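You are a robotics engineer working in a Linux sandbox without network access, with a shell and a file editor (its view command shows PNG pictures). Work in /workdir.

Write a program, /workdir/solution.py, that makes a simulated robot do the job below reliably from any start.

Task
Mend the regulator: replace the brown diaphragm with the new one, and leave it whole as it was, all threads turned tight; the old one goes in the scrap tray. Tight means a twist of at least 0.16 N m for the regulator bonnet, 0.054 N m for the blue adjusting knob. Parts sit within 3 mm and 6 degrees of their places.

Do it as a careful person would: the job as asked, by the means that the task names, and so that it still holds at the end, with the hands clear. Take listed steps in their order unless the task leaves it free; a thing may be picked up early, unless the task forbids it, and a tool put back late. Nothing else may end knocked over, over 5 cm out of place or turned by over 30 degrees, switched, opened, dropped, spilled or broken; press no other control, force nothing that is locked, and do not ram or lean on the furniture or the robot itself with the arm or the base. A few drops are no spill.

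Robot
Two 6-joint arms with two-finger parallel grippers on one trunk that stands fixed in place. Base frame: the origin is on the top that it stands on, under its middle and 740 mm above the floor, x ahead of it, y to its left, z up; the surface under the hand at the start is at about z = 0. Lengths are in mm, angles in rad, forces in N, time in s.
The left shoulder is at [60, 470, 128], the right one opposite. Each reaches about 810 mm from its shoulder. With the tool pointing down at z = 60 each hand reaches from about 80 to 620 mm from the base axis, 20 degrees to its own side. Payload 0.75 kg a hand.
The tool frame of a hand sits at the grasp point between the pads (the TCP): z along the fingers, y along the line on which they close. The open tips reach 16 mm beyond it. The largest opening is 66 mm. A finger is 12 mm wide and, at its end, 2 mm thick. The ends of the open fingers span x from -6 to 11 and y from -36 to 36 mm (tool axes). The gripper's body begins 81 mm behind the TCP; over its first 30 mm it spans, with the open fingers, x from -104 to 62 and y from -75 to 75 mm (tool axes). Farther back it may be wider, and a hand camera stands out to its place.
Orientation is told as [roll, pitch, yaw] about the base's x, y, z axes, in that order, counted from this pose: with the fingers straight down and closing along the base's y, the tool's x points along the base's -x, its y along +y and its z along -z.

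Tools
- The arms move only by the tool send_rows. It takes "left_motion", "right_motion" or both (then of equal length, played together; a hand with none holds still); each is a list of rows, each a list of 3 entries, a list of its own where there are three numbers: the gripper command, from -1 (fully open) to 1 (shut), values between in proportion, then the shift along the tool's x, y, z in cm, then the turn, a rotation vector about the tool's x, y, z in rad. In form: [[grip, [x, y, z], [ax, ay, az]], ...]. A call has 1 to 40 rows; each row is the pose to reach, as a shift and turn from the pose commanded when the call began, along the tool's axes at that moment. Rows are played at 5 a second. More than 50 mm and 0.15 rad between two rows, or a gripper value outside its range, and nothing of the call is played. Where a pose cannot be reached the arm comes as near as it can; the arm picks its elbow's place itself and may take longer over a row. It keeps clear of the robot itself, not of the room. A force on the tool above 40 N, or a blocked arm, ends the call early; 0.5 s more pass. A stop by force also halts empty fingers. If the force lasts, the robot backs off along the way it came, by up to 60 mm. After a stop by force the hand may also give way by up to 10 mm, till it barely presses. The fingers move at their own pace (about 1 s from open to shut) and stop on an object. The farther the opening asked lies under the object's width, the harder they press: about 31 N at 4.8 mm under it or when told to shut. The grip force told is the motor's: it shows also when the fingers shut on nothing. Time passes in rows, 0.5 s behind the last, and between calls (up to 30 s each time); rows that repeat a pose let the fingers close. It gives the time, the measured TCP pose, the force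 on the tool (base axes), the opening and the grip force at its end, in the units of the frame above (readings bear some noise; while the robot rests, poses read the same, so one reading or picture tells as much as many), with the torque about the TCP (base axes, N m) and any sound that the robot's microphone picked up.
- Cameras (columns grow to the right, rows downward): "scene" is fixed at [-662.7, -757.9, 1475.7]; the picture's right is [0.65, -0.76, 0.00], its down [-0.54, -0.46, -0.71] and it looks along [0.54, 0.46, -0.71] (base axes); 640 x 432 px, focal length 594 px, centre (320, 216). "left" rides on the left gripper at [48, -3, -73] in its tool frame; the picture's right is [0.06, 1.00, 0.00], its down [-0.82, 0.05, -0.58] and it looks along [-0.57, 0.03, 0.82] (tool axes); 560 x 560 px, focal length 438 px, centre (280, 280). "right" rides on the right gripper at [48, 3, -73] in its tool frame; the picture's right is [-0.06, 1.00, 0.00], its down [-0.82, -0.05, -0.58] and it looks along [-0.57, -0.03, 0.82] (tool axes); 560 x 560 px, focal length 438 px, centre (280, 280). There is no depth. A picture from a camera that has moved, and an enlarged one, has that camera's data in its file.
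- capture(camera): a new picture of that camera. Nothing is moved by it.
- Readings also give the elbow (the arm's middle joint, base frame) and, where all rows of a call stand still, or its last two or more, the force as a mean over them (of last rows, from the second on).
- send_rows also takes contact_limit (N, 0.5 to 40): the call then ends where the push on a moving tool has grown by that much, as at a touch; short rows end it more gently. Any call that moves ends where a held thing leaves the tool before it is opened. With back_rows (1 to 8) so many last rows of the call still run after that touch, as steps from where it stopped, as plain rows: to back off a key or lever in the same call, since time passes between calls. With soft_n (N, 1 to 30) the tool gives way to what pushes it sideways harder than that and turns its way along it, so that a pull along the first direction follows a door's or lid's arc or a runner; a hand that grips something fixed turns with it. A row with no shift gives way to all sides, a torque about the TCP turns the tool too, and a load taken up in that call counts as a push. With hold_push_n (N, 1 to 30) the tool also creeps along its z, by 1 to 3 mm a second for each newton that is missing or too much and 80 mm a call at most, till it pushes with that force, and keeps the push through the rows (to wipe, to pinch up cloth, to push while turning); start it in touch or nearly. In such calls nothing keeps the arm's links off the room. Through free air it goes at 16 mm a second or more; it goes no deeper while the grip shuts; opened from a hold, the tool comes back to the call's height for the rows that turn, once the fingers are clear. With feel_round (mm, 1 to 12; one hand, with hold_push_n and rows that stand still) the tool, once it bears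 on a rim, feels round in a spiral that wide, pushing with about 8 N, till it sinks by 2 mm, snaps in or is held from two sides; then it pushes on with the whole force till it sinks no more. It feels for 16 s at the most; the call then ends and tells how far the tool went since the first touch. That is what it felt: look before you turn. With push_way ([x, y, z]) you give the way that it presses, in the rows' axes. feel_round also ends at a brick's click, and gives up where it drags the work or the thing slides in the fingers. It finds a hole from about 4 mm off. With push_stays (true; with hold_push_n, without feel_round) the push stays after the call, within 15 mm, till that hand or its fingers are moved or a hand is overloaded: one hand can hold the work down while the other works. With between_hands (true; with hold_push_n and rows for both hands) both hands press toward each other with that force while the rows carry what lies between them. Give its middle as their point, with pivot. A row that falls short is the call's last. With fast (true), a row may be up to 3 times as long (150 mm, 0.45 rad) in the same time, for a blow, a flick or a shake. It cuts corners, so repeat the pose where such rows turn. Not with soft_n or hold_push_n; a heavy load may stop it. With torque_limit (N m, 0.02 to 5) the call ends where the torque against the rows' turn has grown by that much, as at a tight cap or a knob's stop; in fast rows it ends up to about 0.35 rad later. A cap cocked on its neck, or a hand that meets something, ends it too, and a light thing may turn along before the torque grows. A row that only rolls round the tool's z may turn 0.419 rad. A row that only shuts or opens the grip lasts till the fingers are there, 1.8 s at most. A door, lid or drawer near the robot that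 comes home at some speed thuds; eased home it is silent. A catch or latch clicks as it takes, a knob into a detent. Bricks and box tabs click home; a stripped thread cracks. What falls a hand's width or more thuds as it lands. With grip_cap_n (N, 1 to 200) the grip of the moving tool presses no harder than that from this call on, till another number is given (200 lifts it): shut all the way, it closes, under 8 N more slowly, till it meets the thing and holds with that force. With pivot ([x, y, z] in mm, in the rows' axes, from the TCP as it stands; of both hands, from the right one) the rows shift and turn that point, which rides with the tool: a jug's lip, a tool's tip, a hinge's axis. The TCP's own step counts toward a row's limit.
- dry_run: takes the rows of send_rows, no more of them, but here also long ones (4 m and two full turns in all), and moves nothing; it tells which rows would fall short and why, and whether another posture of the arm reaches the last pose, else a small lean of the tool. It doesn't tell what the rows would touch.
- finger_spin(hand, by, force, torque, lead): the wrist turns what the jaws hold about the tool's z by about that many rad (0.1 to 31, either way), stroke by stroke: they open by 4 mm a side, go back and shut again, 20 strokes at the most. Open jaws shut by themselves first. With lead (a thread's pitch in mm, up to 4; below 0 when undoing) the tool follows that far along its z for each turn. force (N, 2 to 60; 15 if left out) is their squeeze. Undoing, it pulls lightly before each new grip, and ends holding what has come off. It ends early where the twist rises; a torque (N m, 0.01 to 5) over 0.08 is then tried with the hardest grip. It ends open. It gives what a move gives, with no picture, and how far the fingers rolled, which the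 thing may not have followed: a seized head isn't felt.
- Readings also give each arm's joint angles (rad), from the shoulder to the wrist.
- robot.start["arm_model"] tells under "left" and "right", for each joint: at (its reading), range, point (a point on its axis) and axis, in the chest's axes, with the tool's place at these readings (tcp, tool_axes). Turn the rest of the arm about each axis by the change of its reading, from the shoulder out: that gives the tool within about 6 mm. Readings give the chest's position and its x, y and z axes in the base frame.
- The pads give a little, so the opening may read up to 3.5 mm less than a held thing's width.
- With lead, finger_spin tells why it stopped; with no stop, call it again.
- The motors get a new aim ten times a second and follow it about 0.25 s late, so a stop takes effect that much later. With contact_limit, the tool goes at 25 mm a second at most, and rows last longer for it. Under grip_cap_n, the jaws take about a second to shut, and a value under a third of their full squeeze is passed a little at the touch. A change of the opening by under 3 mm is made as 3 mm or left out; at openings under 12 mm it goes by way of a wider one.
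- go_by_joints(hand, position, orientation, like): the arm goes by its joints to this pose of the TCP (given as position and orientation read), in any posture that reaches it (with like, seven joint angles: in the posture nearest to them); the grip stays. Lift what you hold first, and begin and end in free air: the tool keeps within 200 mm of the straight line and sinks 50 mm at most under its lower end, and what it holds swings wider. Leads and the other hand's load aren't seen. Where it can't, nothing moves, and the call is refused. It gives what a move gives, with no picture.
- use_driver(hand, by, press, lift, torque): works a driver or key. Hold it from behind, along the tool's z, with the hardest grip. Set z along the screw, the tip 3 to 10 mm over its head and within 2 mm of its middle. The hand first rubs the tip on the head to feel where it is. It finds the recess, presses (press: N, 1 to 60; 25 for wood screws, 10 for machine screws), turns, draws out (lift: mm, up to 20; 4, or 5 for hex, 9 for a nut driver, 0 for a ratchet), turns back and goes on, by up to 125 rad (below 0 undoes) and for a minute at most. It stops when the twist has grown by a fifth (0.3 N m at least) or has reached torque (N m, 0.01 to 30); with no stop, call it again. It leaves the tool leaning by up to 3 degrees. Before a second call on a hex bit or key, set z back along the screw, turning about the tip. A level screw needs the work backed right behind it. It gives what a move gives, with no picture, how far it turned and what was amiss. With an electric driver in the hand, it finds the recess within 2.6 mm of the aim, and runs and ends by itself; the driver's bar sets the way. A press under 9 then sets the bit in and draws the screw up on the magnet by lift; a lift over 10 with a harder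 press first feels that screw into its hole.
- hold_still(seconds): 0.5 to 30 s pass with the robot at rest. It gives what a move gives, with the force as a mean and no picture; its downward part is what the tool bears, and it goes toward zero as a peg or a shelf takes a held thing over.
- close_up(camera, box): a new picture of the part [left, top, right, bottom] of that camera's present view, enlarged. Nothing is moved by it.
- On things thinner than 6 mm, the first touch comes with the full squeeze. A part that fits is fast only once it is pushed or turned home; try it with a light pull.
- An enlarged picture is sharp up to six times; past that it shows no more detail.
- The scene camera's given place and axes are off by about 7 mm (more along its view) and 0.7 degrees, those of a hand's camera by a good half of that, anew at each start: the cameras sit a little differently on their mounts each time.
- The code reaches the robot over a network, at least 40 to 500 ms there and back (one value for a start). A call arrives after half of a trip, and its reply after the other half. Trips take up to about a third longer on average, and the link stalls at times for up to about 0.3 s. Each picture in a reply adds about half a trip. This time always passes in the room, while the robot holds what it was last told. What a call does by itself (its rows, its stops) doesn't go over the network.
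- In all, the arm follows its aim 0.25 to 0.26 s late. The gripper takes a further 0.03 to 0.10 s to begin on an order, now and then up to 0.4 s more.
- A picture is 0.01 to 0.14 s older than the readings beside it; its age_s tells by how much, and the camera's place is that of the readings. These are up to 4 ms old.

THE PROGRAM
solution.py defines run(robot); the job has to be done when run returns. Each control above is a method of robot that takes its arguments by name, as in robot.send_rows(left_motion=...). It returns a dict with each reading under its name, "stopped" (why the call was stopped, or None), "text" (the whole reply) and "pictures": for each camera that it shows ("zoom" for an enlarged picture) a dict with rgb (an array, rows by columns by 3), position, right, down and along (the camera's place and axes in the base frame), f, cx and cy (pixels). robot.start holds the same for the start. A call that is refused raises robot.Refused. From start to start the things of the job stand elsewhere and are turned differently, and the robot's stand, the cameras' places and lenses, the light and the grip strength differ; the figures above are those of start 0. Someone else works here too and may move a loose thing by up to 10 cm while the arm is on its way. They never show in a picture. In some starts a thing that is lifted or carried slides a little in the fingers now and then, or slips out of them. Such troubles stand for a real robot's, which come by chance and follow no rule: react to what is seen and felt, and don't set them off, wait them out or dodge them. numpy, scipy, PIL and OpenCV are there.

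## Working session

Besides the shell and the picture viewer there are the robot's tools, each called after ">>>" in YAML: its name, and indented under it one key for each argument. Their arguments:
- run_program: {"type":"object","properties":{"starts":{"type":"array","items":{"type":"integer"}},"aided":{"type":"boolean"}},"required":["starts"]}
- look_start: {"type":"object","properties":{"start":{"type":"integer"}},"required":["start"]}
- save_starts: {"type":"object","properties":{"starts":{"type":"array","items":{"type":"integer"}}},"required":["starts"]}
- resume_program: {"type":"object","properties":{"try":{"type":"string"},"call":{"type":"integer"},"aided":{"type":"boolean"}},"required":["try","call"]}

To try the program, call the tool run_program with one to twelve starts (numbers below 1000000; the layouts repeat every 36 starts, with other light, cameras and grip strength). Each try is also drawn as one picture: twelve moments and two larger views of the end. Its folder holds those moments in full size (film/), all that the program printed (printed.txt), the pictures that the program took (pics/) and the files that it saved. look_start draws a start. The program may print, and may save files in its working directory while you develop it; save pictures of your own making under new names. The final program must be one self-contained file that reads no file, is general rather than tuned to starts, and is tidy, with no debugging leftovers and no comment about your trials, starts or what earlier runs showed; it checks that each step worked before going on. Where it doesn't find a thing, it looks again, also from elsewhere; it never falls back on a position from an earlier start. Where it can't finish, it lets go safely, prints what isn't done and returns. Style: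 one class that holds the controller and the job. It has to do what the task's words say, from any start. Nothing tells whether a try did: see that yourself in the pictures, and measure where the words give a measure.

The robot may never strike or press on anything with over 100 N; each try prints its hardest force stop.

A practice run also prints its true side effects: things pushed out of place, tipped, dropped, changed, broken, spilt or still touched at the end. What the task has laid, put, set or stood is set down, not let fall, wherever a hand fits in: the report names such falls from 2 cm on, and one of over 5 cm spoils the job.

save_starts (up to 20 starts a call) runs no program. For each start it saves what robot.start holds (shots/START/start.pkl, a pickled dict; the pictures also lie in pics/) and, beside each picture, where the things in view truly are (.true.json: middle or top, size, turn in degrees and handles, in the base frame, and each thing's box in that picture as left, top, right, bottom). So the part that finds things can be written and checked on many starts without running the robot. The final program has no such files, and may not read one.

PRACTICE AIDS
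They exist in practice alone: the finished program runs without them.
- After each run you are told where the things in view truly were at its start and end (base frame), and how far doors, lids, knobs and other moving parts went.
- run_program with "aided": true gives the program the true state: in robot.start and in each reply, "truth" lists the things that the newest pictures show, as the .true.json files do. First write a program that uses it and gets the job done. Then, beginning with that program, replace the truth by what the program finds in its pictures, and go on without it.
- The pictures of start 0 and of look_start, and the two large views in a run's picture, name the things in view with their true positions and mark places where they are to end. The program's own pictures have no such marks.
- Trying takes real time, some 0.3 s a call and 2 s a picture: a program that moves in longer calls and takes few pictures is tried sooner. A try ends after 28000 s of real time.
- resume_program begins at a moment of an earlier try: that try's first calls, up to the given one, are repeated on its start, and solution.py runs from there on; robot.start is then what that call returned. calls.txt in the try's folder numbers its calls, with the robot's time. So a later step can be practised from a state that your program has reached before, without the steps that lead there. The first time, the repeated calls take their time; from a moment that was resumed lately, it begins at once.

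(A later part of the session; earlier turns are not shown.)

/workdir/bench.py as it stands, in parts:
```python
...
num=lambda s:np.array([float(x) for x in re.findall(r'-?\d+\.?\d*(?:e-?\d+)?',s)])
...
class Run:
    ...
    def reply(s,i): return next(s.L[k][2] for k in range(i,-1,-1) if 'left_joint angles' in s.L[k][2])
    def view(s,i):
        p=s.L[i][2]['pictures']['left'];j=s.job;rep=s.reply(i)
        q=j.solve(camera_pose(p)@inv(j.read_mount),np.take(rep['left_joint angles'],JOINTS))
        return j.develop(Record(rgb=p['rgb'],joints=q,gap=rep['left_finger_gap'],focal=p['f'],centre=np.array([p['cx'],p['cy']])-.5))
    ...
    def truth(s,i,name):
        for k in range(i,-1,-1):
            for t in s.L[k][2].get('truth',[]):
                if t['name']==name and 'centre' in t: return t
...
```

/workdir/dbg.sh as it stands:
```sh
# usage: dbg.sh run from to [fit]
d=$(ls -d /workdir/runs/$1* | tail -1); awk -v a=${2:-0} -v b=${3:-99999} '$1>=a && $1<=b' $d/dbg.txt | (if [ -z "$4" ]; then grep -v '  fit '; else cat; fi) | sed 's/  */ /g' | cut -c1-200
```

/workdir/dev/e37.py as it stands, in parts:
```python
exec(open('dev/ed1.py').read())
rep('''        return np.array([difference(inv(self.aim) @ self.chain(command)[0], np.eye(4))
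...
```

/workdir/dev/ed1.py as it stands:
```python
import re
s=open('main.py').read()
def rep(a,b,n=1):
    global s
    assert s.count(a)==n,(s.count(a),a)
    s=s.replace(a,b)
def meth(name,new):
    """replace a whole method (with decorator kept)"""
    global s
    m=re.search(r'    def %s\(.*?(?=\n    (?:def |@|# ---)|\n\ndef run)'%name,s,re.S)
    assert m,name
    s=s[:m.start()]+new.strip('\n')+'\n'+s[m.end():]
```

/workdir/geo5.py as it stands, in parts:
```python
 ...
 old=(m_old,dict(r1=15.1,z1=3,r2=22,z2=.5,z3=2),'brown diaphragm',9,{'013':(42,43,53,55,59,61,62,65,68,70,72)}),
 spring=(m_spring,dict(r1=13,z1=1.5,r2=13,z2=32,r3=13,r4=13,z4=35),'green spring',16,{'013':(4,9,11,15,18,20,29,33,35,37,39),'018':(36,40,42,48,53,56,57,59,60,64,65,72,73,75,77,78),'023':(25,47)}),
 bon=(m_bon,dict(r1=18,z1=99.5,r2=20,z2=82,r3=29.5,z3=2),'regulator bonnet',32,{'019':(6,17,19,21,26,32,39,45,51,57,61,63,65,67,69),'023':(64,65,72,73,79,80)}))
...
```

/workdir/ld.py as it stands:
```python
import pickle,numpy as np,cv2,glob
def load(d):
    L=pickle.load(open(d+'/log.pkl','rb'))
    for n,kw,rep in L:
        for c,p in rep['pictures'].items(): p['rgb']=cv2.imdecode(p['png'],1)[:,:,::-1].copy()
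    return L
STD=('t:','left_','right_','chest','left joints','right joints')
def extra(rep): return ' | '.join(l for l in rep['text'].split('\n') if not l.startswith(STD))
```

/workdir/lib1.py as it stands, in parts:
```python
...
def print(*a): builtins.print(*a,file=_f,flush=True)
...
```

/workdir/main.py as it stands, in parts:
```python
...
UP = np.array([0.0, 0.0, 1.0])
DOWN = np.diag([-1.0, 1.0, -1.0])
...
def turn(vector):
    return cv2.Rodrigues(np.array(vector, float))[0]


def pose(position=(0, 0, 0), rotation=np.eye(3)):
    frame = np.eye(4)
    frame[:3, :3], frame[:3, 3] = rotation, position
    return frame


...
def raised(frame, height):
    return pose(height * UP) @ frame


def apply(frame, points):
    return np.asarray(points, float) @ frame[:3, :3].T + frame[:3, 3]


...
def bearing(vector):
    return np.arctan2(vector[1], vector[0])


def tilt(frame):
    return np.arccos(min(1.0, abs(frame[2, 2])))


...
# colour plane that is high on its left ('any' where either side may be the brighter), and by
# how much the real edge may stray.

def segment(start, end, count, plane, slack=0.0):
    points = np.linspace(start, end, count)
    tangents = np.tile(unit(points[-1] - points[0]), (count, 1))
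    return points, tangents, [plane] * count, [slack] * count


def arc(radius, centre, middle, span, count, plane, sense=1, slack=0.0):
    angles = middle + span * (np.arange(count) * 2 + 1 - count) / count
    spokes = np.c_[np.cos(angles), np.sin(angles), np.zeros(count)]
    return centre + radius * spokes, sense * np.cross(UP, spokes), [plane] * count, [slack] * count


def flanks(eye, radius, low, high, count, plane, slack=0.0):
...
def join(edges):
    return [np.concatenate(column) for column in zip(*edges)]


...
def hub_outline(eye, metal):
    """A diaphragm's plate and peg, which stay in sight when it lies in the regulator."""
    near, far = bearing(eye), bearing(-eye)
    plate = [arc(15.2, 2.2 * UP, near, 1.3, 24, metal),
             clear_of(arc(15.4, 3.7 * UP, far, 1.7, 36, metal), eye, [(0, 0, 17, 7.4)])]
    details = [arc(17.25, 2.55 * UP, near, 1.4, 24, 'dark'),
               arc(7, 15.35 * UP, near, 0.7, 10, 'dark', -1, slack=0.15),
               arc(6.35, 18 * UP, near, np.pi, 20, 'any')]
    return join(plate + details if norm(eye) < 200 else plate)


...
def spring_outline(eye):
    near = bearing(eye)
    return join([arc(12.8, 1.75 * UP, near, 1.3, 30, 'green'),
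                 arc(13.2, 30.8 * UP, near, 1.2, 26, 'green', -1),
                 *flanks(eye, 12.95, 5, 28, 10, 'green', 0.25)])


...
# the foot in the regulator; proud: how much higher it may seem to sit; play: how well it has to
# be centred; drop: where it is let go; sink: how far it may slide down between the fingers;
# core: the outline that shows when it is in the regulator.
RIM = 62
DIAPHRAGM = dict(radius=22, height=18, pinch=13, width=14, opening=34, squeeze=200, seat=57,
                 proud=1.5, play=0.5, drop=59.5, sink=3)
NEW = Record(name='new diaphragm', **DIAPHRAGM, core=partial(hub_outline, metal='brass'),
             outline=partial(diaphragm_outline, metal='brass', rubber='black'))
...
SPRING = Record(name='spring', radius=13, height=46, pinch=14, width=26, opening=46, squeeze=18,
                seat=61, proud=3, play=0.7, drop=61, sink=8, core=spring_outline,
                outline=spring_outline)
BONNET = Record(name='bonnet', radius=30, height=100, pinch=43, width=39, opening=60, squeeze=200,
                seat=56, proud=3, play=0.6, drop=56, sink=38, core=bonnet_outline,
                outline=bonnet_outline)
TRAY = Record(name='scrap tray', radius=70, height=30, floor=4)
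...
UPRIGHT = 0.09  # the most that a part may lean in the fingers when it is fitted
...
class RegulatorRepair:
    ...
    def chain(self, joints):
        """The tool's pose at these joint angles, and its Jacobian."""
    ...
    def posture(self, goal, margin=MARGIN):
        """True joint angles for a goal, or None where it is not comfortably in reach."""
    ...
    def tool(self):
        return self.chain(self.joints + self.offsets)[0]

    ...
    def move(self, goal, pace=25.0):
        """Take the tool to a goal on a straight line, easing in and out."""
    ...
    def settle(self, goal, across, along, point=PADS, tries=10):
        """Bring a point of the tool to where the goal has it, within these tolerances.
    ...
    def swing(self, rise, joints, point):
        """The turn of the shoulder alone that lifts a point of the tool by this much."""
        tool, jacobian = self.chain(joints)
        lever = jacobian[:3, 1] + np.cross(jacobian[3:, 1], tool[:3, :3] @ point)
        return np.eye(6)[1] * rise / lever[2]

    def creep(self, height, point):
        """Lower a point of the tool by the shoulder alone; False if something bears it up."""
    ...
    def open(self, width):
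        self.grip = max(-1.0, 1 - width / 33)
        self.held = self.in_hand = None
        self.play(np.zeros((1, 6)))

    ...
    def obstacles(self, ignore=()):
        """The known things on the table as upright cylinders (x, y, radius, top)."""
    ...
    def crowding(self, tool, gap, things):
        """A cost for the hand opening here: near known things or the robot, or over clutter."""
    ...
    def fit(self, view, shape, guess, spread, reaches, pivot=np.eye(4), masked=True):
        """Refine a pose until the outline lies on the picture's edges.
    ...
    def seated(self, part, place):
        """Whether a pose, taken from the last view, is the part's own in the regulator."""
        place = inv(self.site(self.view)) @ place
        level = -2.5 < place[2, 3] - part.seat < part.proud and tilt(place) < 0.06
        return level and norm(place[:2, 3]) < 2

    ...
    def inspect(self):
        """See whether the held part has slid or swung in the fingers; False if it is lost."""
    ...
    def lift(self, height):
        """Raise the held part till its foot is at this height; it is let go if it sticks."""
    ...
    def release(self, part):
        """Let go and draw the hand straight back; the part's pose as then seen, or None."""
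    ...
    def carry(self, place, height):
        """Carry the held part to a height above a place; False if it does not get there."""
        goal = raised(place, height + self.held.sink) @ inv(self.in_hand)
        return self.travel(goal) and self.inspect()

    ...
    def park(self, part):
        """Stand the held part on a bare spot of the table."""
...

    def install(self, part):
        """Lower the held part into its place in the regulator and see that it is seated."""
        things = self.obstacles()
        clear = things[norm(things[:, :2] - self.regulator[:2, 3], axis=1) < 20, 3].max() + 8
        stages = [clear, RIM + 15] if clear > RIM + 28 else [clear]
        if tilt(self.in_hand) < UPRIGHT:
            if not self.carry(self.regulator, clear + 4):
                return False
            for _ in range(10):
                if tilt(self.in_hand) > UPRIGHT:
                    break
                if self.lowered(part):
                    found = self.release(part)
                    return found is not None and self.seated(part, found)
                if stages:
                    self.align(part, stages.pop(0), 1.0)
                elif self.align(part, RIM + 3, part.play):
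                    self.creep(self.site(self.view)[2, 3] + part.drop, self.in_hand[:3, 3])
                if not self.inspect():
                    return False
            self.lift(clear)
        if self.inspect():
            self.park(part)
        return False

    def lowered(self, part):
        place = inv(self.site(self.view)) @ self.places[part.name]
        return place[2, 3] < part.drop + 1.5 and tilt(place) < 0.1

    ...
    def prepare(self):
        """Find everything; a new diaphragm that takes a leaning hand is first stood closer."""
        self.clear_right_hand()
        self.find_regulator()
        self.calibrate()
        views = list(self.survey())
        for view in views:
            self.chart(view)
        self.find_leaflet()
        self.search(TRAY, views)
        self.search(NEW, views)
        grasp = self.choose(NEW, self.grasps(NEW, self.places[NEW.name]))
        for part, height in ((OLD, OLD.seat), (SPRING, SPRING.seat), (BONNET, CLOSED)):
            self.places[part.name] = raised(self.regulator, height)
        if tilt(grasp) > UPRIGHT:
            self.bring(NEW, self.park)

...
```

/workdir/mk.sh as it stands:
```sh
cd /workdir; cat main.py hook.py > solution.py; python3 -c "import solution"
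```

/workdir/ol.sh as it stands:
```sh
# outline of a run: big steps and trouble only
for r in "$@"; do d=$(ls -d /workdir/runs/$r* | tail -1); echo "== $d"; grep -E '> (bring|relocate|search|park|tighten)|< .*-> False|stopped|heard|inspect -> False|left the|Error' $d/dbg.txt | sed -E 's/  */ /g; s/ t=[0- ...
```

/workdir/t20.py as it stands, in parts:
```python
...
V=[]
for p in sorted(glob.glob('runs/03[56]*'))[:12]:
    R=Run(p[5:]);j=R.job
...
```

View /workdir/v/a.jpg

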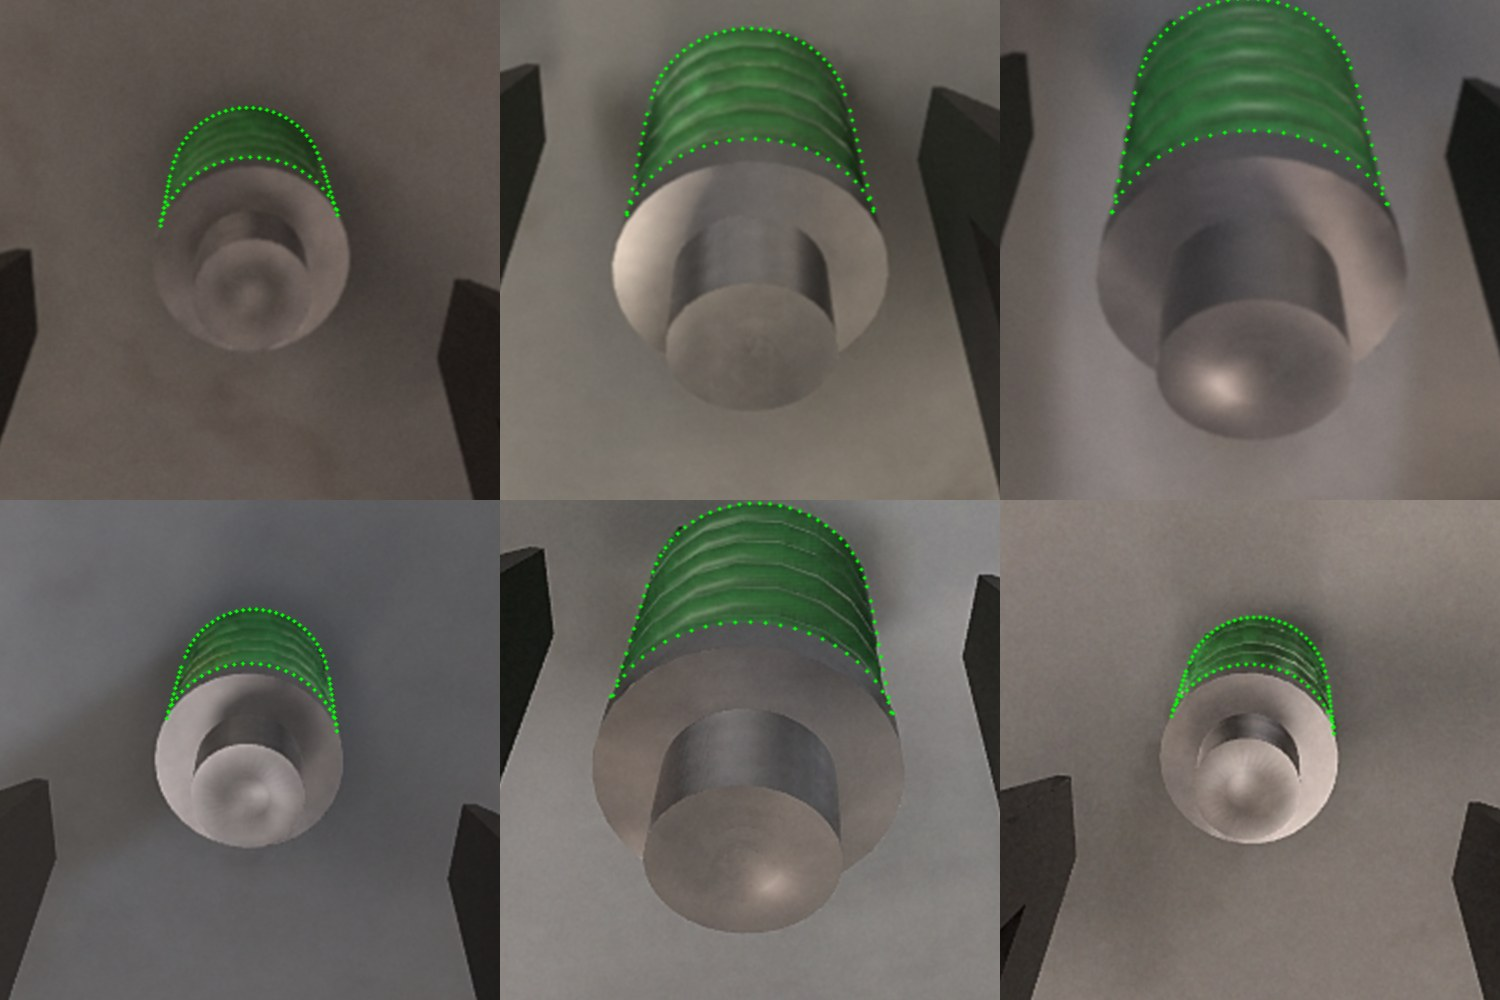

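```bash
cd /workdir && cat > t21.py <<'E'
from bench import *
old=spring_outline
def mk(foot,slack,n=1):
    def f(eye):
        near=bearing(eye)
        e=[arc(12.8, 1.75 * UP, near, 1.3, foot, 'green',slack=slack), arc(13.2, 30.8 * UP, near, 1.2, 26, 'green', -1), *flanks(eye, 12.95, 5, 28, 10, 'green', 0.25)]
        if norm(eye)<200: e+=[arc(13.25,35*UP,near,2.0,20*n,'any'),arc(7.5,45*UP,near,np.pi,24*n,'any')]
        return join(e)
    return f
S=dict(old=old,a=mk(30,0),b=mk(20,.15),c=mk(30,0,2));out={k:[] for k in S}
for p in sorted(glob.glob('runs/03[56]*')):
    R=Run(p[5:]);j=R.job;on=False;g=None
    for l in R.lines:
        if '> pick' in l: on='spring' in l;g=None
        if '> bring' in l and 'spring' not in l: on=False
        if on and 'inspect -> True' in l:
            i=int(l.split()[0]);v=R.view(i);t=R.truth(i,'green spring')
            if g is None:
                h=num(l.split('in_hand')[1]);g=pose(h[:3],DOWN@turn([np.radians(-h[4])*0,np.radians(-h[3]),0]))
            if t is None or t['centre'][2]<60 or norm(np.array(t['centre'][:2])-j.regulator[:2,3])>20: continue
            site=j.site(v)
            for k in S:
                SPRING.outline=S[k];j.held=SPRING;j.in_hand=j.grasped=g;j.look=lambda:v;j.reply=R.reply(i);j.joints=v.joints;j.feel_down=lambda:None
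                ok=j.inspect();P=inv(site)@j.places['spring'];f=j.fit(v,S[k],j.places['spring'],[.01]*3+[1e-4]*3,[.6])
                out[k].append((apply(P,[0,0,16])[2]-t['centre'][2],np.degrees(tilt(P))-t['tilt'],f.share,t['centre'][2]<80))
for k,a in out.items():
    a=np.array(a)
    for low in(0,1):
        b=a[a[:,3]==low];print(k,low,len(b),np.percentile(b[:,:3],[0,5,50,95,100],axis=0).T.round(2).tolist())
E
python3 t21.py
```

```text
old 0 93 [[-1.39, -0.8, 0.61, 3.56, 7.26], [-11.68, -2.99, -0.28, 1.13, 1.79], [0.75, 0.83, 0.93, 1.0, 1.0]]
old 1 42 [[-5.23, -0.18, 1.66, 2.42, 4.2], [-1.59, -0.64, 0.73, 1.84, 8.87], [0.83, 0.84, 0.95, 1.0, 1.0]]
a 0 93 [[0.44, 0.56, 1.21, 1.67, 1.8], [-1.32, -1.06, -0.08, 1.04, 1.88], [0.72, 0.83, 0.89, 0.95, 0.97]]
a 1 42 [[0.59, 0.81, 1.13, 1.67, 2.01], [-1.33, -0.87, 0.5, 1.16, 1.44], [0.79, 0.84, 0.9, 0.96, 0.97]]
b 0 93 [[0.51, 0.55, 1.19, 1.66, 1.79], [-1.19, -1.0, -0.0, 0.87, 1.52], [0.79, 0.82, 0.91, 0.96, 0.99]]
b 1 42 [[0.58, 0.8, 1.12, 1.67, 2.0], [-1.09, -0.97, 0.38, 1.13, 1.16], [0.83, 0.84, 0.91, 0.95, 0.97]]
c 0 93 [[0.47, 0.57, 1.23, 1.72, 1.79], [-1.18, -0.94, -0.01, 0.82, 1.43], [0.75, 0.78, 0.88, 0.95, 0.97]]
c 1 42 [[0.6, 0.89, 1.11, 1.69, 2.0], [-1.24, -0.92, 0.46, 1.07, 1.34], [0.8, 0.82, 0.91, 0.95, 0.99]]
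```

```bash
cd /workdir && cat > dev/e38.py <<'E'
exec(open('dev/ed1.py').read())
rep('''    return join([arc(12.8, 1.75 * UP, near, 1.3, 30, 'green'),
                 arc(13.2, 30.8 * UP, near, 1.2, 26, 'green', -1),
                 *flanks(eye, 12.95, 5, 28, 10, 'green', 0.25)])
''','''    coils = [arc(12.8, 2.85 * UP, near, 1.3, 20, 'green', slack=0.15),
             arc(13.2, 31.9 * UP, near, 1.2, 26, 'green', -1),
             *flanks(eye, 12.95, 6, 29, 10, 'green', 0.25)]
    button = [arc(13.25, 36.1 * UP, near, 2.0, 20, 'any'), arc(7.5, 46.1 * UP, near, np.pi, 24, 'any')]
    return join(coils + button if norm(eye) < CLOSE else coils)
''')
rep("if norm(eye) < 200 else plate","if norm(eye) < CLOSE else plate")
rep('''# by how much''' if False else '''def segment(start''','''CLOSE = 200  # from farther away, fine edges blur and are left out


def segment(start''')
rep('''how much the real edge may stray.

CLOSE''','''how much the real edge may stray.

CLOSE''')
rep('''# be centred; drop: where it is let go; sink: how far it may slide down between the fingers;
# core: the outline that shows when it is in the regulator.
''','''# be centred to pass its gates, the heights at which it could catch; drop: where it is let go;
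# sink: how far it may slide down in the fingers; core: what shows when it is in the regulator.
''')
rep("proud=1.5, play=0.5, drop=59.5, sink=3)","proud=1.5, play=0.5, gates=[RIM], drop=59.5, sink=3)")
rep("seat=61, proud=3, play=0.7, drop=61, sink=8, core=spring_outline,\n                outline=spring_outline)","seat=61, proud=2.5, play=0.7, gates=[75, RIM], drop=61, sink=8,\n                core=spring_outline, outline=spring_outline)")
rep("seat=56, proud=3, play=0.6, drop=56, sink=38, core=bonnet_outline,\n                outline=bonnet_outline)","seat=56, proud=2.5, play=0.6, gates=[110, 76, RIM], drop=56, sink=38,\n                core=bonnet_outline, outline=bonnet_outline)")
meth('align','''
    def align(self, gate, across):
        """Bring the held part just over a gate, by sight of both; True if it was there.

        It will pass the gate on a swing of the shoulder, so the goal lies on that swing.
        """
        site, foot = self.site(self.view), self.in_hand[:3, 3]
        joints = self.posture(raised(site, gate) @ inv(self.in_hand))
        if joints is None:
            raise RuntimeError('the regulator is out of reach')
        goal = self.chain(joints + self.swing(3, joints, foot))[0]
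        if self.settle(goal, 1.3 * across, 1.6, foot, tries=0):
            return True
        if self.tool[2, 3] > goal[2, 3] + 7:
            self.move(raised(goal, 3), 6)
        self.settle(goal, across, max(1.3, 2 * across), foot)
        return False
''')
meth('install','''
    def install(self, part):
        """Lower the held part into its place in the regulator and see that it is seated."""
        clear = part.gates[0] + 12
        if tilt(self.in_hand) < UPRIGHT:
            if not self.carry(self.regulator, clear):
                return False
            for _ in range(7 + 3 * len(part.gates)):
                if tilt(self.in_hand) > UPRIGHT:
                    break
                site = self.site(self.view)
                place = inv(site) @ self.places[part.name]
                if place[2, 3] < min(part.drop + part.proud, RIM + 0.5) and tilt(place) < 0.1:
                    found = self.release(part)
                    return found is not None and self.seated(part, found)
                gate = max([RIM] + [gate for gate in part.gates if gate < place[2, 3] + 2])
                if self.align(gate, part.play if gate < 100 else 1.2):
                    depth = part.drop if gate == RIM else gate - 4
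                    self.creep(site[2, 3] + depth, self.in_hand[:3, 3])
                if not self.inspect():
                    return False
            self.lift(clear)
        if self.inspect():
            self.park(part)
        return False
''')
s=re.sub(r'    def lowered\(self.*?\n\n','',s,1,re.S)
rep('''        if tilt(grasp) > UPRIGHT:
''','''        if tilt(grasp) > UPRIGHT and self.crowding(grasp, NEW.opening, self.obstacles([NEW])) < 20:
''')
rep('''"""Find everything; a new diaphragm that takes a leaning hand is first stood closer."""''','''"""Find everything, and stand a new diaphragm closer that takes a leaning hand."""''')
open('main.py','w').write(s)
E
python3 dev/e38.py; sed -i 's/ lowered / /' hook.py; sh mk.sh; grep -n "RIM + 0.5" main.py
```

```text
1185:                if place[2, 3] < min(part.drop + part.proud, RIM + 0.5) and tilt(place) < 0.1:/workdir/dev/e38.py:73: DeprecationWarning: 'count' is passed as positional argument
  s=re.sub(r'    def lowered\(self.*?\n\n','',s,1,re.S)
```

```bash
cd /workdir && cat > dev/e39.py <<'E'
exec(open('dev/ed1.py').read())
rep("min(part.drop + part.proud, RIM + 0.5)","part.drop + 1.5")
rep("part.play if gate < 100 else 1.2","part.play")
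open('main.py','w').write(s)
E
python3 dev/e39.py; sed -i 's/^for r in/for r in/' ol.sh; sh mk.sh
```

```text
(no output)
```

>>> run_program:
  starts: [15,18,19,20,21,22]
  aided: true

```text
start 15: the program ran to its end; ended at 912 s after 452 calls; force stops 0; side effects: none; picture: runs/037_start15/film.png
truly, at the start (base frame, mm): new diaphragm middle [167.0, 30.0, 9.0], turned -90.0 degrees; regulator bonnet middle [250.0, 70.0, 84.0], turned -90.0 degrees; blue adjusting knob middle [250.0, 70.0, 129.0], turned -90.0 degrees; scrap tray top [187.0, -104.0, 4.0], turned -73.0 degrees; scrap tray middle [187.0, -104.0, 15.0], turned -73.0 degrees; leaflet middle [497.0, 76.0, 133.0], turned -105.0 degrees; work gloves middle [518.0, 476.0, 13.0], turned -170.0 degrees
truly, at the end (base frame, mm): regulator bonnet middle [250.0, 70.0, 84.0], turned 179.0 degrees; blue adjusting knob middle [250.0, 70.0, 129.0], turned 179.0 degrees; brown diaphragm middle [188.0, -102.0, 13.0], turned 94.0 degrees; scrap tray top [187.0, -104.0, 4.0], turned -73.0 degrees; red hose middle [275.0, -537.0, 5.0]; red hose plug middle [368.0, -465.0, 9.0], turned -90.0 degrees; blue hose plug middle [368.0, -405.0, 9.0], turned -90.0 degrees; leaflet middle [497.0, 76.0, 133.0], turned -105.0 degrees; scrap tray middle [187.0, -104.0, 15.0], turned -73.0 degrees; red hose plug middle [368.0, -610.0, 9.0], turned -90.0 degrees; hose chart middle [630.0, -700.0, 148.0], turned -90.0 degrees
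The regulator is mended.
calls 453 t 912.0 cpu 22

start 18: the program ran to its end; ended at 908 s after 412 calls; force stops 0; side effects: none; picture: runs/037_start18/film.png
truly, at the start (base frame, mm): new diaphragm middle [108.0, 51.0, 9.0], turned -29.0 degrees; regulator bonnet middle [150.0, 320.0, 84.0], turned -90.0 degrees; blue adjusting knob middle [150.0, 320.0, 129.0], turned -90.0 degrees; leaflet middle [419.0, 334.0, 133.0], turned -89.0 degrees; hose chart middle [530.0, -450.0, 148.0], turned -90.0 degrees; red hose plug middle [268.0, -360.0, 9.0], turned -90.0 degrees; red hose plug middle [268.0, -215.0, 9.0], turned -90.0 degrees; scrap tray middle [26.0, 231.0, 15.0], turned 68.0 degrees; blue hose plug middle [268.0, -155.0, 9.0], turned -90.0 degrees
truly, at the end (base frame, mm): regulator bonnet middle [150.0, 320.0, 84.0], turned -37.0 degrees; blue adjusting knob middle [150.0, 320.0, 129.0], turned -37.0 degrees; scrap tray middle [26.0, 231.0, 15.0], turned 68.0 degrees; hose chart middle [530.0, -450.0, 148.0], turned -90.0 degrees; leaflet middle [419.0, 334.0, 133.0], turned -89.0 degrees; red hose plug middle [268.0, -360.0, 9.0], turned -90.0 degrees; red hose plug middle [268.0, -215.0, 9.0], turned -90.0 degrees; blue hose plug middle [268.0, -155.0, 9.0], turned -90.0 degrees
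The regulator is mended.
calls 413 t 907.4 cpu 21

start 19: the program ran to its end; ended at 749 s after 395 calls; force stops 0; side effects: none; picture: runs/037_start19/film.png
truly, at the start (base frame, mm): new diaphragm middle [298.0, 100.0, 9.0], turned 139.0 degrees; regulator bonnet middle [300.0, 270.0, 84.0], turned -90.0 degrees; blue adjusting knob middle [300.0, 270.0, 129.0], turned -90.0 degrees; scrap tray top [292.0, -27.0, 4.0], turned -90.0 degrees; leaflet middle [556.0, 197.0, 133.0], turned -109.0 degrees; red hose plug middle [418.0, -410.0, 9.0], turned -90.0 degrees; red hose middle [325.0, -337.0, 5.0]; red hose plug middle [418.0, -265.0, 9.0], turned -90.0 degrees; work gloves middle [568.0, 676.0, 13.0], turned -170.0 degrees; blue hose plug middle [418.0, -205.0, 9.0], turned -90.0 degrees; hose chart middle [680.0, -500.0, 148.0], turned -90.0 degrees
truly, at the end (base frame, mm): regulator bonnet middle [300.0, 270.0, 84.0], turned -102.0 degrees; blue adjusting knob middle [300.0, 270.0, 129.0], turned -102.0 degrees; brown diaphragm middle [294.0, -27.0, 13.0], turned 160.0 degrees; scrap tray top [292.0, -27.0, 4.0], turned -90.0 degrees; leaflet middle [556.0, 197.0, 133.0], turned -109.0 degrees; red hose plug middle [418.0, -410.0, 9.0], turned -90.0 degrees; red hose middle [325.0, -337.0, 5.0]; scrap tray middle [292.0, -27.0, 15.0], turned -90.0 degrees; red hose plug middle [418.0, -265.0, 9.0], turned -90.0 degrees; blue hose plug middle [418.0, -205.0, 9.0], turned -90.0 degrees; hose chart middle [680.0, -500.0, 148.0], turned -90.0 degrees
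The regulator is mended.
calls 396 t 749.0 cpu 19

start 20: the program ran to its end; ended at 953 s after 445 calls; force stops 0; side effects: none; picture: runs/037_start20/film.png
truly, at the start (base frame, mm): new diaphragm middle [155.0, -24.0, 9.0], turned -69.0 degrees; regulator bonnet middle [300.0, 120.0, 84.0], turned -90.0 degrees; blue adjusting knob middle [300.0, 120.0, 129.0], turned -90.0 degrees; scrap tray top [272.0, -88.0, 4.0], turned -115.0 degrees; scrap tray middle [272.0, -88.0, 15.0], turned -115.0 degrees; leaflet middle [574.0, 19.0, 133.0], turned -93.0 degrees
truly, at the end (base frame, mm): regulator bonnet middle [300.0, 120.0, 84.0], turned 13.0 degrees; blue adjusting knob middle [300.0, 120.0, 129.0], turned 13.0 degrees; brown diaphragm middle [274.0, -94.0, 13.0], turned -154.0 degrees; scrap tray top [272.0, -88.0, 4.0], turned -115.0 degrees; red hose middle [325.0, -487.0, 5.0]; red hose plug middle [418.0, -415.0, 9.0], turned -90.0 degrees; red hose plug middle [418.0, -560.0, 9.0], turned -90.0 degrees; blue hose plug middle [418.0, -355.0, 9.0], turned -90.0 degrees; scrap tray middle [272.0, -88.0, 15.0], turned -115.0 degrees; leaflet middle [574.0, 19.0, 133.0], turned -93.0 degrees
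The regulator is mended.
calls 446 t 952.4 cpu 21

start 21: the program ran to its end; ended at 693 s after 371 calls; force stops 0; side effects: none; picture: runs/037_start21/film.png
truly, at the start (base frame, mm): new diaphragm middle [278.0, 22.0, 9.0], turned 161.0 degrees; regulator bonnet middle [300.0, 220.0, 84.0], turned -90.0 degrees; blue adjusting knob middle [300.0, 220.0, 129.0], turned -90.0 degrees; scrap tray top [386.0, -53.0, 4.0], turned -96.0 degrees; red hose middle [325.0, -387.0, 5.0]; red hose plug middle [418.0, -460.0, 9.0], turned -90.0 degrees; red hose plug middle [418.0, -315.0, 9.0], turned -90.0 degrees; blue hose plug middle [418.0, -255.0, 9.0], turned -90.0 degrees; hose chart middle [680.0, -550.0, 148.0], turned -90.0 degrees
truly, at the end (base frame, mm): regulator bonnet middle [300.0, 220.0, 84.0], turned -8.0 degrees; blue adjusting knob middle [300.0, 220.0, 129.0], turned -8.0 degrees; brown diaphragm middle [390.0, -57.0, 13.0], turned -148.0 degrees; scrap tray top [386.0, -53.0, 4.0], turned -96.0 degrees; red hose middle [325.0, -387.0, 5.0]; red hose plug middle [418.0, -460.0, 9.0], turned -90.0 degrees; leaflet middle [612.0, 172.0, 133.0], turned -92.0 degrees; red hose plug middle [418.0, -315.0, 9.0], turned -90.0 degrees; scrap tray middle [386.0, -53.0, 15.0], turned -96.0 degrees; blue hose plug middle [418.0, -255.0, 9.0], turned -90.0 degrees; hose chart middle [680.0, -550.0, 148.0], turned -90.0 degrees
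The regulator is mended.
calls 372 t 693.2 cpu 18

start 22: the program ran to its end; ended at 747 s after 394 calls; force stops 0; side effects: none; picture: runs/037_start22/film.png
truly, at the start (base frame, mm): new diaphragm middle [284.0, -6.0, 9.0], turned -46.0 degrees; regulator bonnet middle [250.0, 170.0, 84.0], turned -90.0 degrees; blue adjusting knob middle [250.0, 170.0, 129.0], turned -90.0 degrees; scrap tray top [219.0, -134.0, 4.0], turned -110.0 degrees; red hose middle [275.0, -437.0, 5.0]; red hose plug middle [368.0, -510.0, 9.0], turned -90.0 degrees; red hose plug middle [368.0, -365.0, 9.0], turned -90.0 degrees; blue hose plug middle [368.0, -305.0, 9.0], turned -90.0 degrees; leaflet middle [570.0, 202.0, 133.0], turned -93.0 degrees; hose chart middle [630.0, -600.0, 148.0], turned -90.0 degrees
truly, at the end (base frame, mm): regulator bonnet middle [250.0, 170.0, 84.0], turned 100.0 degrees; blue adjusting knob middle [250.0, 170.0, 129.0], turned 100.0 degrees; brown diaphragm middle [219.0, -135.0, 13.0], turned 132.0 degrees; scrap tray top [219.0, -134.0, 4.0], turned -110.0 degrees; red hose middle [275.0, -437.0, 5.0]; red hose plug middle [368.0, -510.0, 9.0], turned -90.0 degrees; red hose plug middle [368.0, -365.0, 9.0], turned -90.0 degrees; leaflet middle [570.0, 202.0, 133.0], turned -93.0 degrees; blue hose plug middle [368.0, -305.0, 9.0], turned -90.0 degrees; scrap tray middle [219.0, -134.0, 15.0], turned -110.0 degrees; hose chart middle [630.0, -600.0, 148.0], turned -90.0 degrees
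The regulator is mended.
calls 395 t 747.2 cpu 18
```

>>> run_program:
  starts: [59,60,61,62,63,64]
  aided: true

```text
start 59: the program ran to its end; ended at 761 s after 369 calls; force stops 0; side effects: none; picture: runs/038_start59/film.png
truly, at the start (base frame, mm): new diaphragm middle [280.0, -84.0, 9.0], turned 82.0 degrees; regulator bonnet middle [250.0, 220.0, 84.0], turned -90.0 degrees; blue adjusting knob middle [250.0, 220.0, 129.0], turned -90.0 degrees; scrap tray top [306.0, 62.0, 4.0], turned -148.0 degrees; red hose plug middle [368.0, -460.0, 9.0], turned -90.0 degrees; leaflet middle [567.0, 263.0, 133.0], turned -93.0 degrees; red hose middle [275.0, -387.0, 5.0]; red hose plug middle [368.0, -315.0, 9.0], turned -90.0 degrees; work gloves middle [518.0, 626.0, 13.0], turned -170.0 degrees; blue hose plug middle [368.0, -255.0, 9.0], turned -90.0 degrees; hose chart middle [630.0, -550.0, 148.0], turned -90.0 degrees
truly, at the end (base frame, mm): regulator bonnet middle [250.0, 220.0, 84.0], turned 24.0 degrees; blue adjusting knob middle [250.0, 220.0, 129.0], turned 24.0 degrees; brown diaphragm middle [309.0, 64.0, 13.0], turned -132.0 degrees; scrap tray top [306.0, 62.0, 4.0], turned -148.0 degrees; scrap tray middle [306.0, 62.0, 15.0], turned -148.0 degrees; red hose plug middle [368.0, -460.0, 9.0], turned -90.0 degrees; red hose middle [275.0, -387.0, 5.0]; leaflet middle [567.0, 263.0, 133.0], turned -93.0 degrees; red hose plug middle [368.0, -315.0, 9.0], turned -90.0 degrees; blue hose plug middle [368.0, -255.0, 9.0], turned -90.0 degrees; hose chart middle [630.0, -550.0, 148.0], turned -90.0 degrees
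The regulator is mended.
calls 370 t 760.6 cpu 25

start 60: the program ran to its end; ended at 815 s after 428 calls; force stops 0; side effects: none; picture: runs/038_start60/film.png
truly, at the start (base frame, mm): new diaphragm middle [183.0, 98.0, 9.0], turned 57.0 degrees; regulator bonnet middle [250.0, 220.0, 84.0], turned -90.0 degrees; blue adjusting knob middle [250.0, 220.0, 129.0], turned -90.0 degrees; scrap tray top [310.0, 70.0, 4.0], turned -106.0 degrees; red hose plug middle [368.0, -460.0, 9.0], turned -90.0 degrees; red hose middle [275.0, -387.0, 5.0]; red hose plug middle [368.0, -315.0, 9.0], turned -90.0 degrees; work gloves middle [518.0, 626.0, 13.0], turned -170.0 degrees; blue hose plug middle [368.0, -255.0, 9.0], turned -90.0 degrees; hose chart middle [630.0, -550.0, 148.0], turned -90.0 degrees; leaflet middle [513.0, 150.0, 133.0], turned -91.0 degrees
truly, at the end (base frame, mm): regulator bonnet middle [250.0, 220.0, 84.0], turned -2.0 degrees; blue adjusting knob middle [250.0, 220.0, 129.0], turned -2.0 degrees; brown diaphragm middle [308.0, 76.0, 13.0], turned 177.0 degrees; scrap tray top [310.0, 70.0, 4.0], turned -106.0 degrees; scrap tray middle [310.0, 70.0, 15.0], turned -106.0 degrees; leaflet middle [513.0, 150.0, 133.0], turned -91.0 degrees; red hose plug middle [368.0, -460.0, 9.0], turned -90.0 degrees; red hose middle [275.0, -387.0, 5.0]; red hose plug middle [368.0, -315.0, 9.0], turned -90.0 degrees; blue hose plug middle [368.0, -255.0, 9.0], turned -90.0 degrees; hose chart middle [630.0, -550.0, 148.0], turned -90.0 degrees
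The regulator is mended.
calls 429 t 815.2 cpu 25

start 61: the program ran to its end; ended at 759 s after 381 calls; force stops 0; side effects: none; picture: runs/038_start61/film.png
truly, at the start (base frame, mm): new diaphragm middle [274.0, 179.0, 9.0], turned -60.0 degrees; regulator bonnet middle [250.0, 320.0, 84.0], turned -90.0 degrees; blue adjusting knob middle [250.0, 320.0, 129.0], turned -90.0 degrees; scrap tray top [268.0, 18.0, 4.0], turned -107.0 degrees; leaflet middle [539.0, 296.0, 133.0], turned -84.0 degrees; red hose plug middle [368.0, -360.0, 9.0], turned -90.0 degrees; red hose middle [275.0, -287.0, 5.0]; hose chart middle [630.0, -450.0, 148.0], turned -90.0 degrees; red hose plug middle [368.0, -215.0, 9.0], turned -90.0 degrees
truly, at the end (base frame, mm): regulator bonnet middle [250.0, 320.0, 84.0], turned -39.0 degrees; blue adjusting knob middle [250.0, 320.0, 129.0], turned -39.0 degrees; brown diaphragm middle [269.0, 14.0, 13.0], turned 158.0 degrees; scrap tray top [268.0, 18.0, 4.0], turned -107.0 degrees; leaflet middle [539.0, 296.0, 133.0], turned -84.0 degrees; red hose plug middle [368.0, -360.0, 9.0], turned -90.0 degrees; red hose middle [275.0, -287.0, 5.0]; scrap tray middle [268.0, 18.0, 15.0], turned -107.0 degrees; hose chart middle [630.0, -450.0, 148.0], turned -90.0 degrees; red hose plug middle [368.0, -215.0, 9.0], turned -90.0 degrees
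The regulator is mended.
calls 382 t 758.8 cpu 26

start 62: the program ran to its end; ended at 784 s after 438 calls; force stops 0; side effects: none; picture: runs/038_start62/film.png
truly, at the start (base frame, mm): new diaphragm middle [174.0, 82.0, 9.0], turned 166.0 degrees; regulator bonnet middle [300.0, 120.0, 84.0], turned -90.0 degrees; blue adjusting knob middle [300.0, 120.0, 129.0], turned -90.0 degrees; scrap tray top [216.0, -51.0, 4.0], turned -67.0 degrees; scrap tray middle [216.0, -51.0, 15.0], turned -67.0 degrees; leaflet middle [574.0, 159.0, 133.0], turned -83.0 degrees; blue hose plug middle [418.0, -355.0, 9.0], turned -90.0 degrees; work gloves middle [568.0, 526.0, 13.0], turned -170.0 degrees
truly, at the end (base frame, mm): regulator bonnet middle [300.0, 120.0, 84.0], turned 14.0 degrees; blue adjusting knob middle [300.0, 120.0, 129.0], turned 14.0 degrees; brown diaphragm middle [216.0, -55.0, 13.0], turned 150.0 degrees; scrap tray top [216.0, -51.0, 4.0], turned -66.0 degrees; red hose middle [325.0, -487.0, 5.0]; red hose plug middle [418.0, -415.0, 9.0], turned -90.0 degrees; red hose plug middle [418.0, -560.0, 9.0], turned -90.0 degrees; scrap tray middle [216.0, -51.0, 15.0], turned -66.0 degrees; blue hose plug middle [418.0, -355.0, 9.0], turned -90.0 degrees; leaflet middle [574.0, 159.0, 133.0], turned -83.0 degrees
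The regulator is mended.
calls 439 t 783.7 cpu 29

start 63: the program ran to its end; ended at 848 s after 469 calls; force stops 0; side effects: none; picture: runs/038_start63/film.png
truly, at the start (base frame, mm): new diaphragm middle [302.0, -123.0, 9.0], turned -154.0 degrees; regulator bonnet middle [250.0, 70.0, 84.0], turned -90.0 degrees; blue adjusting knob middle [250.0, 70.0, 129.0], turned -90.0 degrees; scrap tray top [131.0, 88.0, 4.0], turned 153.0 degrees; scrap tray middle [131.0, 88.0, 15.0], turned 153.0 degrees; leaflet middle [558.0, 45.0, 133.0], turned -84.0 degrees; work gloves middle [518.0, 476.0, 13.0], turned -170.0 degrees
truly, at the end (base frame, mm): regulator bonnet middle [250.0, 70.0, 84.0], turned 20.0 degrees; blue adjusting knob middle [250.0, 70.0, 129.0], turned 20.0 degrees; brown diaphragm middle [136.0, 84.0, 13.0], turned 75.0 degrees; scrap tray top [131.0, 88.0, 4.0], turned 153.0 degrees; scrap tray middle [131.0, 88.0, 15.0], turned 153.0 degrees; red hose middle [275.0, -537.0, 5.0]; red hose plug middle [368.0, -465.0, 9.0], turned -90.0 degrees; blue hose plug middle [368.0, -405.0, 9.0], turned -90.0 degrees; red hose plug middle [368.0, -610.0, 9.0], turned -90.0 degrees; leaflet middle [558.0, 45.0, 133.0], turned -84.0 degrees
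The regulator is mended.
calls 470 t 848.3 cpu 31

start 64: the program ran to its end; ended at 404 s after 221 calls; force stops 0; side effects: none; picture: runs/038_start64/film.png
truly, at the start (base frame, mm): new diaphragm middle [210.0, -66.0, 9.0], turned -143.0 degrees; regulator bonnet middle [250.0, 70.0, 84.0], turned -90.0 degrees; blue adjusting knob middle [250.0, 70.0, 129.0], turned -90.0 degrees; scrap tray top [347.0, -117.0, 4.0], turned -104.0 degrees; scrap tray middle [347.0, -117.0, 15.0], turned -104.0 degrees; leaflet middle [556.0, 61.0, 133.0], turned -91.0 degrees
truly, at the end (base frame, mm): new diaphragm middle [210.0, -66.0, 9.0], turned -143.0 degrees; green spring middle [289.0, 237.0, 16.0], turned -162.0 degrees; spring button middle [289.0, 237.0, 36.0], turned -162.0 degrees; regulator bonnet middle [153.0, 236.0, 32.0], turned -148.0 degrees; blue adjusting knob middle [153.0, 236.0, 80.0], turned -150.0 degrees; brown diaphragm middle [270.0, 315.0, 9.0], turned -171.0 degrees; scrap tray top [347.0, -117.0, 4.0], turned -104.0 degrees; red hose middle [275.0, -537.0, 5.0]; red hose plug middle [368.0, -465.0, 9.0], turned -90.0 degrees; blue hose plug middle [368.0, -405.0, 9.0], turned -90.0 degrees; red hose plug middle [368.0, -610.0, 9.0], turned -90.0 degrees; work gloves middle [518.0, 476.0, 13.0], turned -170.0 degrees; leaflet middle [556.0, 61.0, 133.0], turned -91.0 degrees; hose chart middle [630.0, -700.0, 148.0], turned -90.0 degrees
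Stopped: the brown diaphragm could not be put in its place. Not done: scrap the brown diaphragm; fit the new diaphragm; put back the spring; put back and tighten the bonnet; tighten the knob.
calls 222 t 404.3 cpu 25
```

```bash
cd /workdir; sh ol.sh $(ls runs | grep -E '^03[78]') | sed -E 's/\(view[^;]*//g; s/ +[0-9]+ > (search scrap tray|search new|bring [a-z]+ +g|tighten [a-z]+) *;//g'
```

```text
== /workdir/runs/037_start15
 133 > park bonnet; 163 > park spring; 226 > park new ; 246 < install -> False ;
== /workdir/runs/037_start18
 78 > park new ; 143 > park bonnet; 177 > park spring;
== /workdir/runs/037_start19
 123 > park bonnet; 159 > park spring;
== /workdir/runs/037_start20
 80 > park new ; 155 > park bonnet; 183 > park spring;
== /workdir/runs/037_start21
 116 > park bonnet; 146 > park spring;
== /workdir/runs/037_start22
 118 > park bonnet; 150 > park spring;
== /workdir/runs/038_start59
 114 > park bonnet; 142 > park spring;
== /workdir/runs/038_start60
 123 > park bonnet; 153 > park spring;
== /workdir/runs/038_start61
 123 > park bonnet; 152 > park spring;
== /workdir/runs/038_start62
 150 > park bonnet; 184 > park spring;
== /workdir/runs/038_start63
 82 > park new ; 89 !! stopped in row 6 (left hand): the held thing left the tool; the; 89 < park -> False ; 90 inspect -> False ; 104 > park new ; 176 > park bonnet; 205 > park spring;
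== /workdir/runs/038_start64
 124 > park bonnet; 157 > park spring; 187 < discard -> False ; 189 < discard -> False ; 191 < discard -> False ; 193 < discard -> False ; 195 < discard -> False ; 197 < discard -> False ; 199 < discard -> False ; 201 < discard -> False ; 202 > park brown ;
```

```bash
cd /workdir && sh dbg.sh 038_start64 184 191 | grep -v "TRUE [rbs]" | cut -c1-170; sh dbg.sh 038_start63 80 104 | grep -v "TRUE [rbsl]\|in reach\|admits" | cut -c1-200 | head -40
```

```text
 185 move -> True n=1 at <[256.2 65.4 93.1] t1.0 y45> err [-0. 0.1 3.3] F[0.4, -1.2, -7.7]
 185 < pick -> True 
 186 inspect -> True in_hand [-0.16 -0.23 22.02] axis [-0.4 -0. ] place <[255.3 65.5 71.1] t0.9 y45>
 186 > discard brown diaphragm t=368.9
 187 !! None every row is in reach
 187 admits <[ 351.1 -119.2 32.1] t20.4 y-81> -> True 
 187 choose -> <[ 351.1 -119.2 32.1] t20.4 y-81> 
 187 < discard -> False 
 188 inspect -> True in_hand [-0.18 -0.22 22.04] axis [-0.4 -0.1] place <[255.5 65.5 71.4] t0.9 y45>
 188 > discard brown diaphragm t=368.9
 189 !! None every row is in reach
 189 admits <[ 351.2 -119.1 32.1] t20.4 y-81> -> True 
 189 choose -> <[ 351.2 -119.1 32.1] t20.4 y-81> 
 189 < discard -> False 
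 190 inspect -> True in_hand [-0.2 -0.2 22.15] axis [-0.4 -0.1] place <[255.7 65.3 71.8] t0.9 y45>
 190 > discard brown diaphragm t=368.9
 191 !! None every row is in reach
 191 admits <[ 351.1 -119.1 32.2] t20.5 y-81> -> True 
 191 choose -> <[ 351.1 -119.1 32.2] t20.5 y-81> 
 191 < discard -> False 
 81 TRUE new diaphragm [302.0, -125.0, 25.0] tilt 0 [15.0, 34.0]
 81 move -> True n=1 at <[ 313. -115.8 45.7] t20.1 y-31> err [-0.8 1.4 -3.5] F[-5.2, 15.5, -2.5]
 81 < pick -> True 
 82 inspect -> True in_hand [ 8.07 0.07 29.14] axis [-19.1 -0.2] place <[ 314.5 -117.9 15.7] t0.7 y-32>
 82 > park new diaphragm t=198.6
 83 choose -> <[228.7 251.7 30.2] t19.5 y-52> 
 84 TRUE new diaphragm [299.0, -132.0, 168.0] tilt 15 [151.0, 185.0]
 84 move -> True n=1 at <[ 311.5 -118.2 188.6] t27.5 y-28> err [1.5 2.3 6.9] F[10.7, -27.1, 6.3]
 85 TRUE new diaphragm [241.0, 159.0, 174.0] tilt 4 [163.0, 185.0]
 86 TRUE new diaphragm [223.0, 242.0, 174.0] tilt 1 [165.0, 184.0]
 86 move -> True n=2 at <[225.7 250.5 197.9] t20.8 y-52> err [ 3. 1.1 -2.4] F[5.6, -7.5, 0.8]
 87 TRUE new diaphragm [229.0, 244.0, 36.0] tilt 1 [27.0, 45.0]
 87 move -> True n=1 at <[231.8 252.9 59.8] t20.3 y-52> err [-3.1 -1.2 -4.6] F[-0.5, 1.5, 3.9]
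 88 inspect -> True in_hand [ 9.16 -0.02 31.13] axis [-19.9 -0. ] place <[233. 250.1 27.8] t0.0 y-52>
 88 > set_down new diaphragm <[230. 250. 0.] t0.0 y-52> t=215.1
 89 !! stopped in row 6 (left hand): the held thing left the tool; the commanded pose is now the measured one stopped in row 6 (left hand): the held thing left the tool; the commanded pose is now the 
 89 TRUE new diaphragm [229.0, 244.0, 9.0] tilt 0 [0.0, 18.0]
 89 move -> False n=1 at <[231.3 252.6 39.1] t21.0 y-52> err [-2.7 -0.8 -2.8] F[-2.8, 2.1, -1.3]
 89 < set_down -> None 
 89 < park -> False 
 90 inspect -> False 
 90 > pick new diaphragm t=219.0
 92 choose -> <[232.8 250.6 29.8] t0.0 y-52> 
 93 move -> True n=1 at <[232. 251.8 81.6] t22.1 y-51> err [-0.2 -0.2 -0.7] F[1.9, -2.6, -7.0]
 94 move -> True n=1 at <[232.7 250.1 82.3] t1.0 y-52> err [ 0.1 0.5 -1.4] F[-5.5, 5.8, -1.8]
 95 move -> True n=1 at <[233.8 248.9 62.1] t1.0 y-52> err [-1. 1.7 -3.3] F[-0.1, -0.4, 4.1]
 96 detect view new diaphragm <[232.9 250.5 6.8] t0.7 y-52> 40 -> <[232.9 249.3 -0.5] t0.3 y-52> 
 97 settle -> True n=1 at <[233.3 247.8 52.6] t0.5 y-52> err [-0.4 1.6 -1.1] F[1.9, -0.2, 5.2]
 98 move -> True n=1 at <[234.7 248.5 25.3] t0.5 y-52> err [-1.8 0.9 -0.8] F[0.5, -0.6, 5.3]
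 99 settle -> True n=1 at <[232.6 249. 22.4] t0.3 y-52> err [0.3 0.4 0.1] F[-2.4, 3.8, 0.9]
 100 detect view new diaphragm <[232.9 249.3 -0.5] t0.3 y-52> 40 -> <[233.1 249.8 0. ] t0.3 y-52> 
 101 TRUE new diaphragm [228.0, 242.0, 9.0] tilt 0 [0.0, 18.0]
 101 shut 200 -> None gap 13.8 force 21.2
 103 TRUE new diaphragm [227.0, 242.0, 20.0] tilt 0 [11.0, 29.0]
 103 move -> True n=1 at <[230.7 248.5 32.6] t0.8 y-52> err [0.7 0.7 1. ] F[0.6, -0.8, -8.7]
 103 < pick -> True 
 104 inspect -> True in_hand [-0.16 0.07 21.51] axis [ 0.8 -0. ] place <[230.5 247.7 11. ] t0.5 y-52>
 104 > park new diaphragm t=232.8
```

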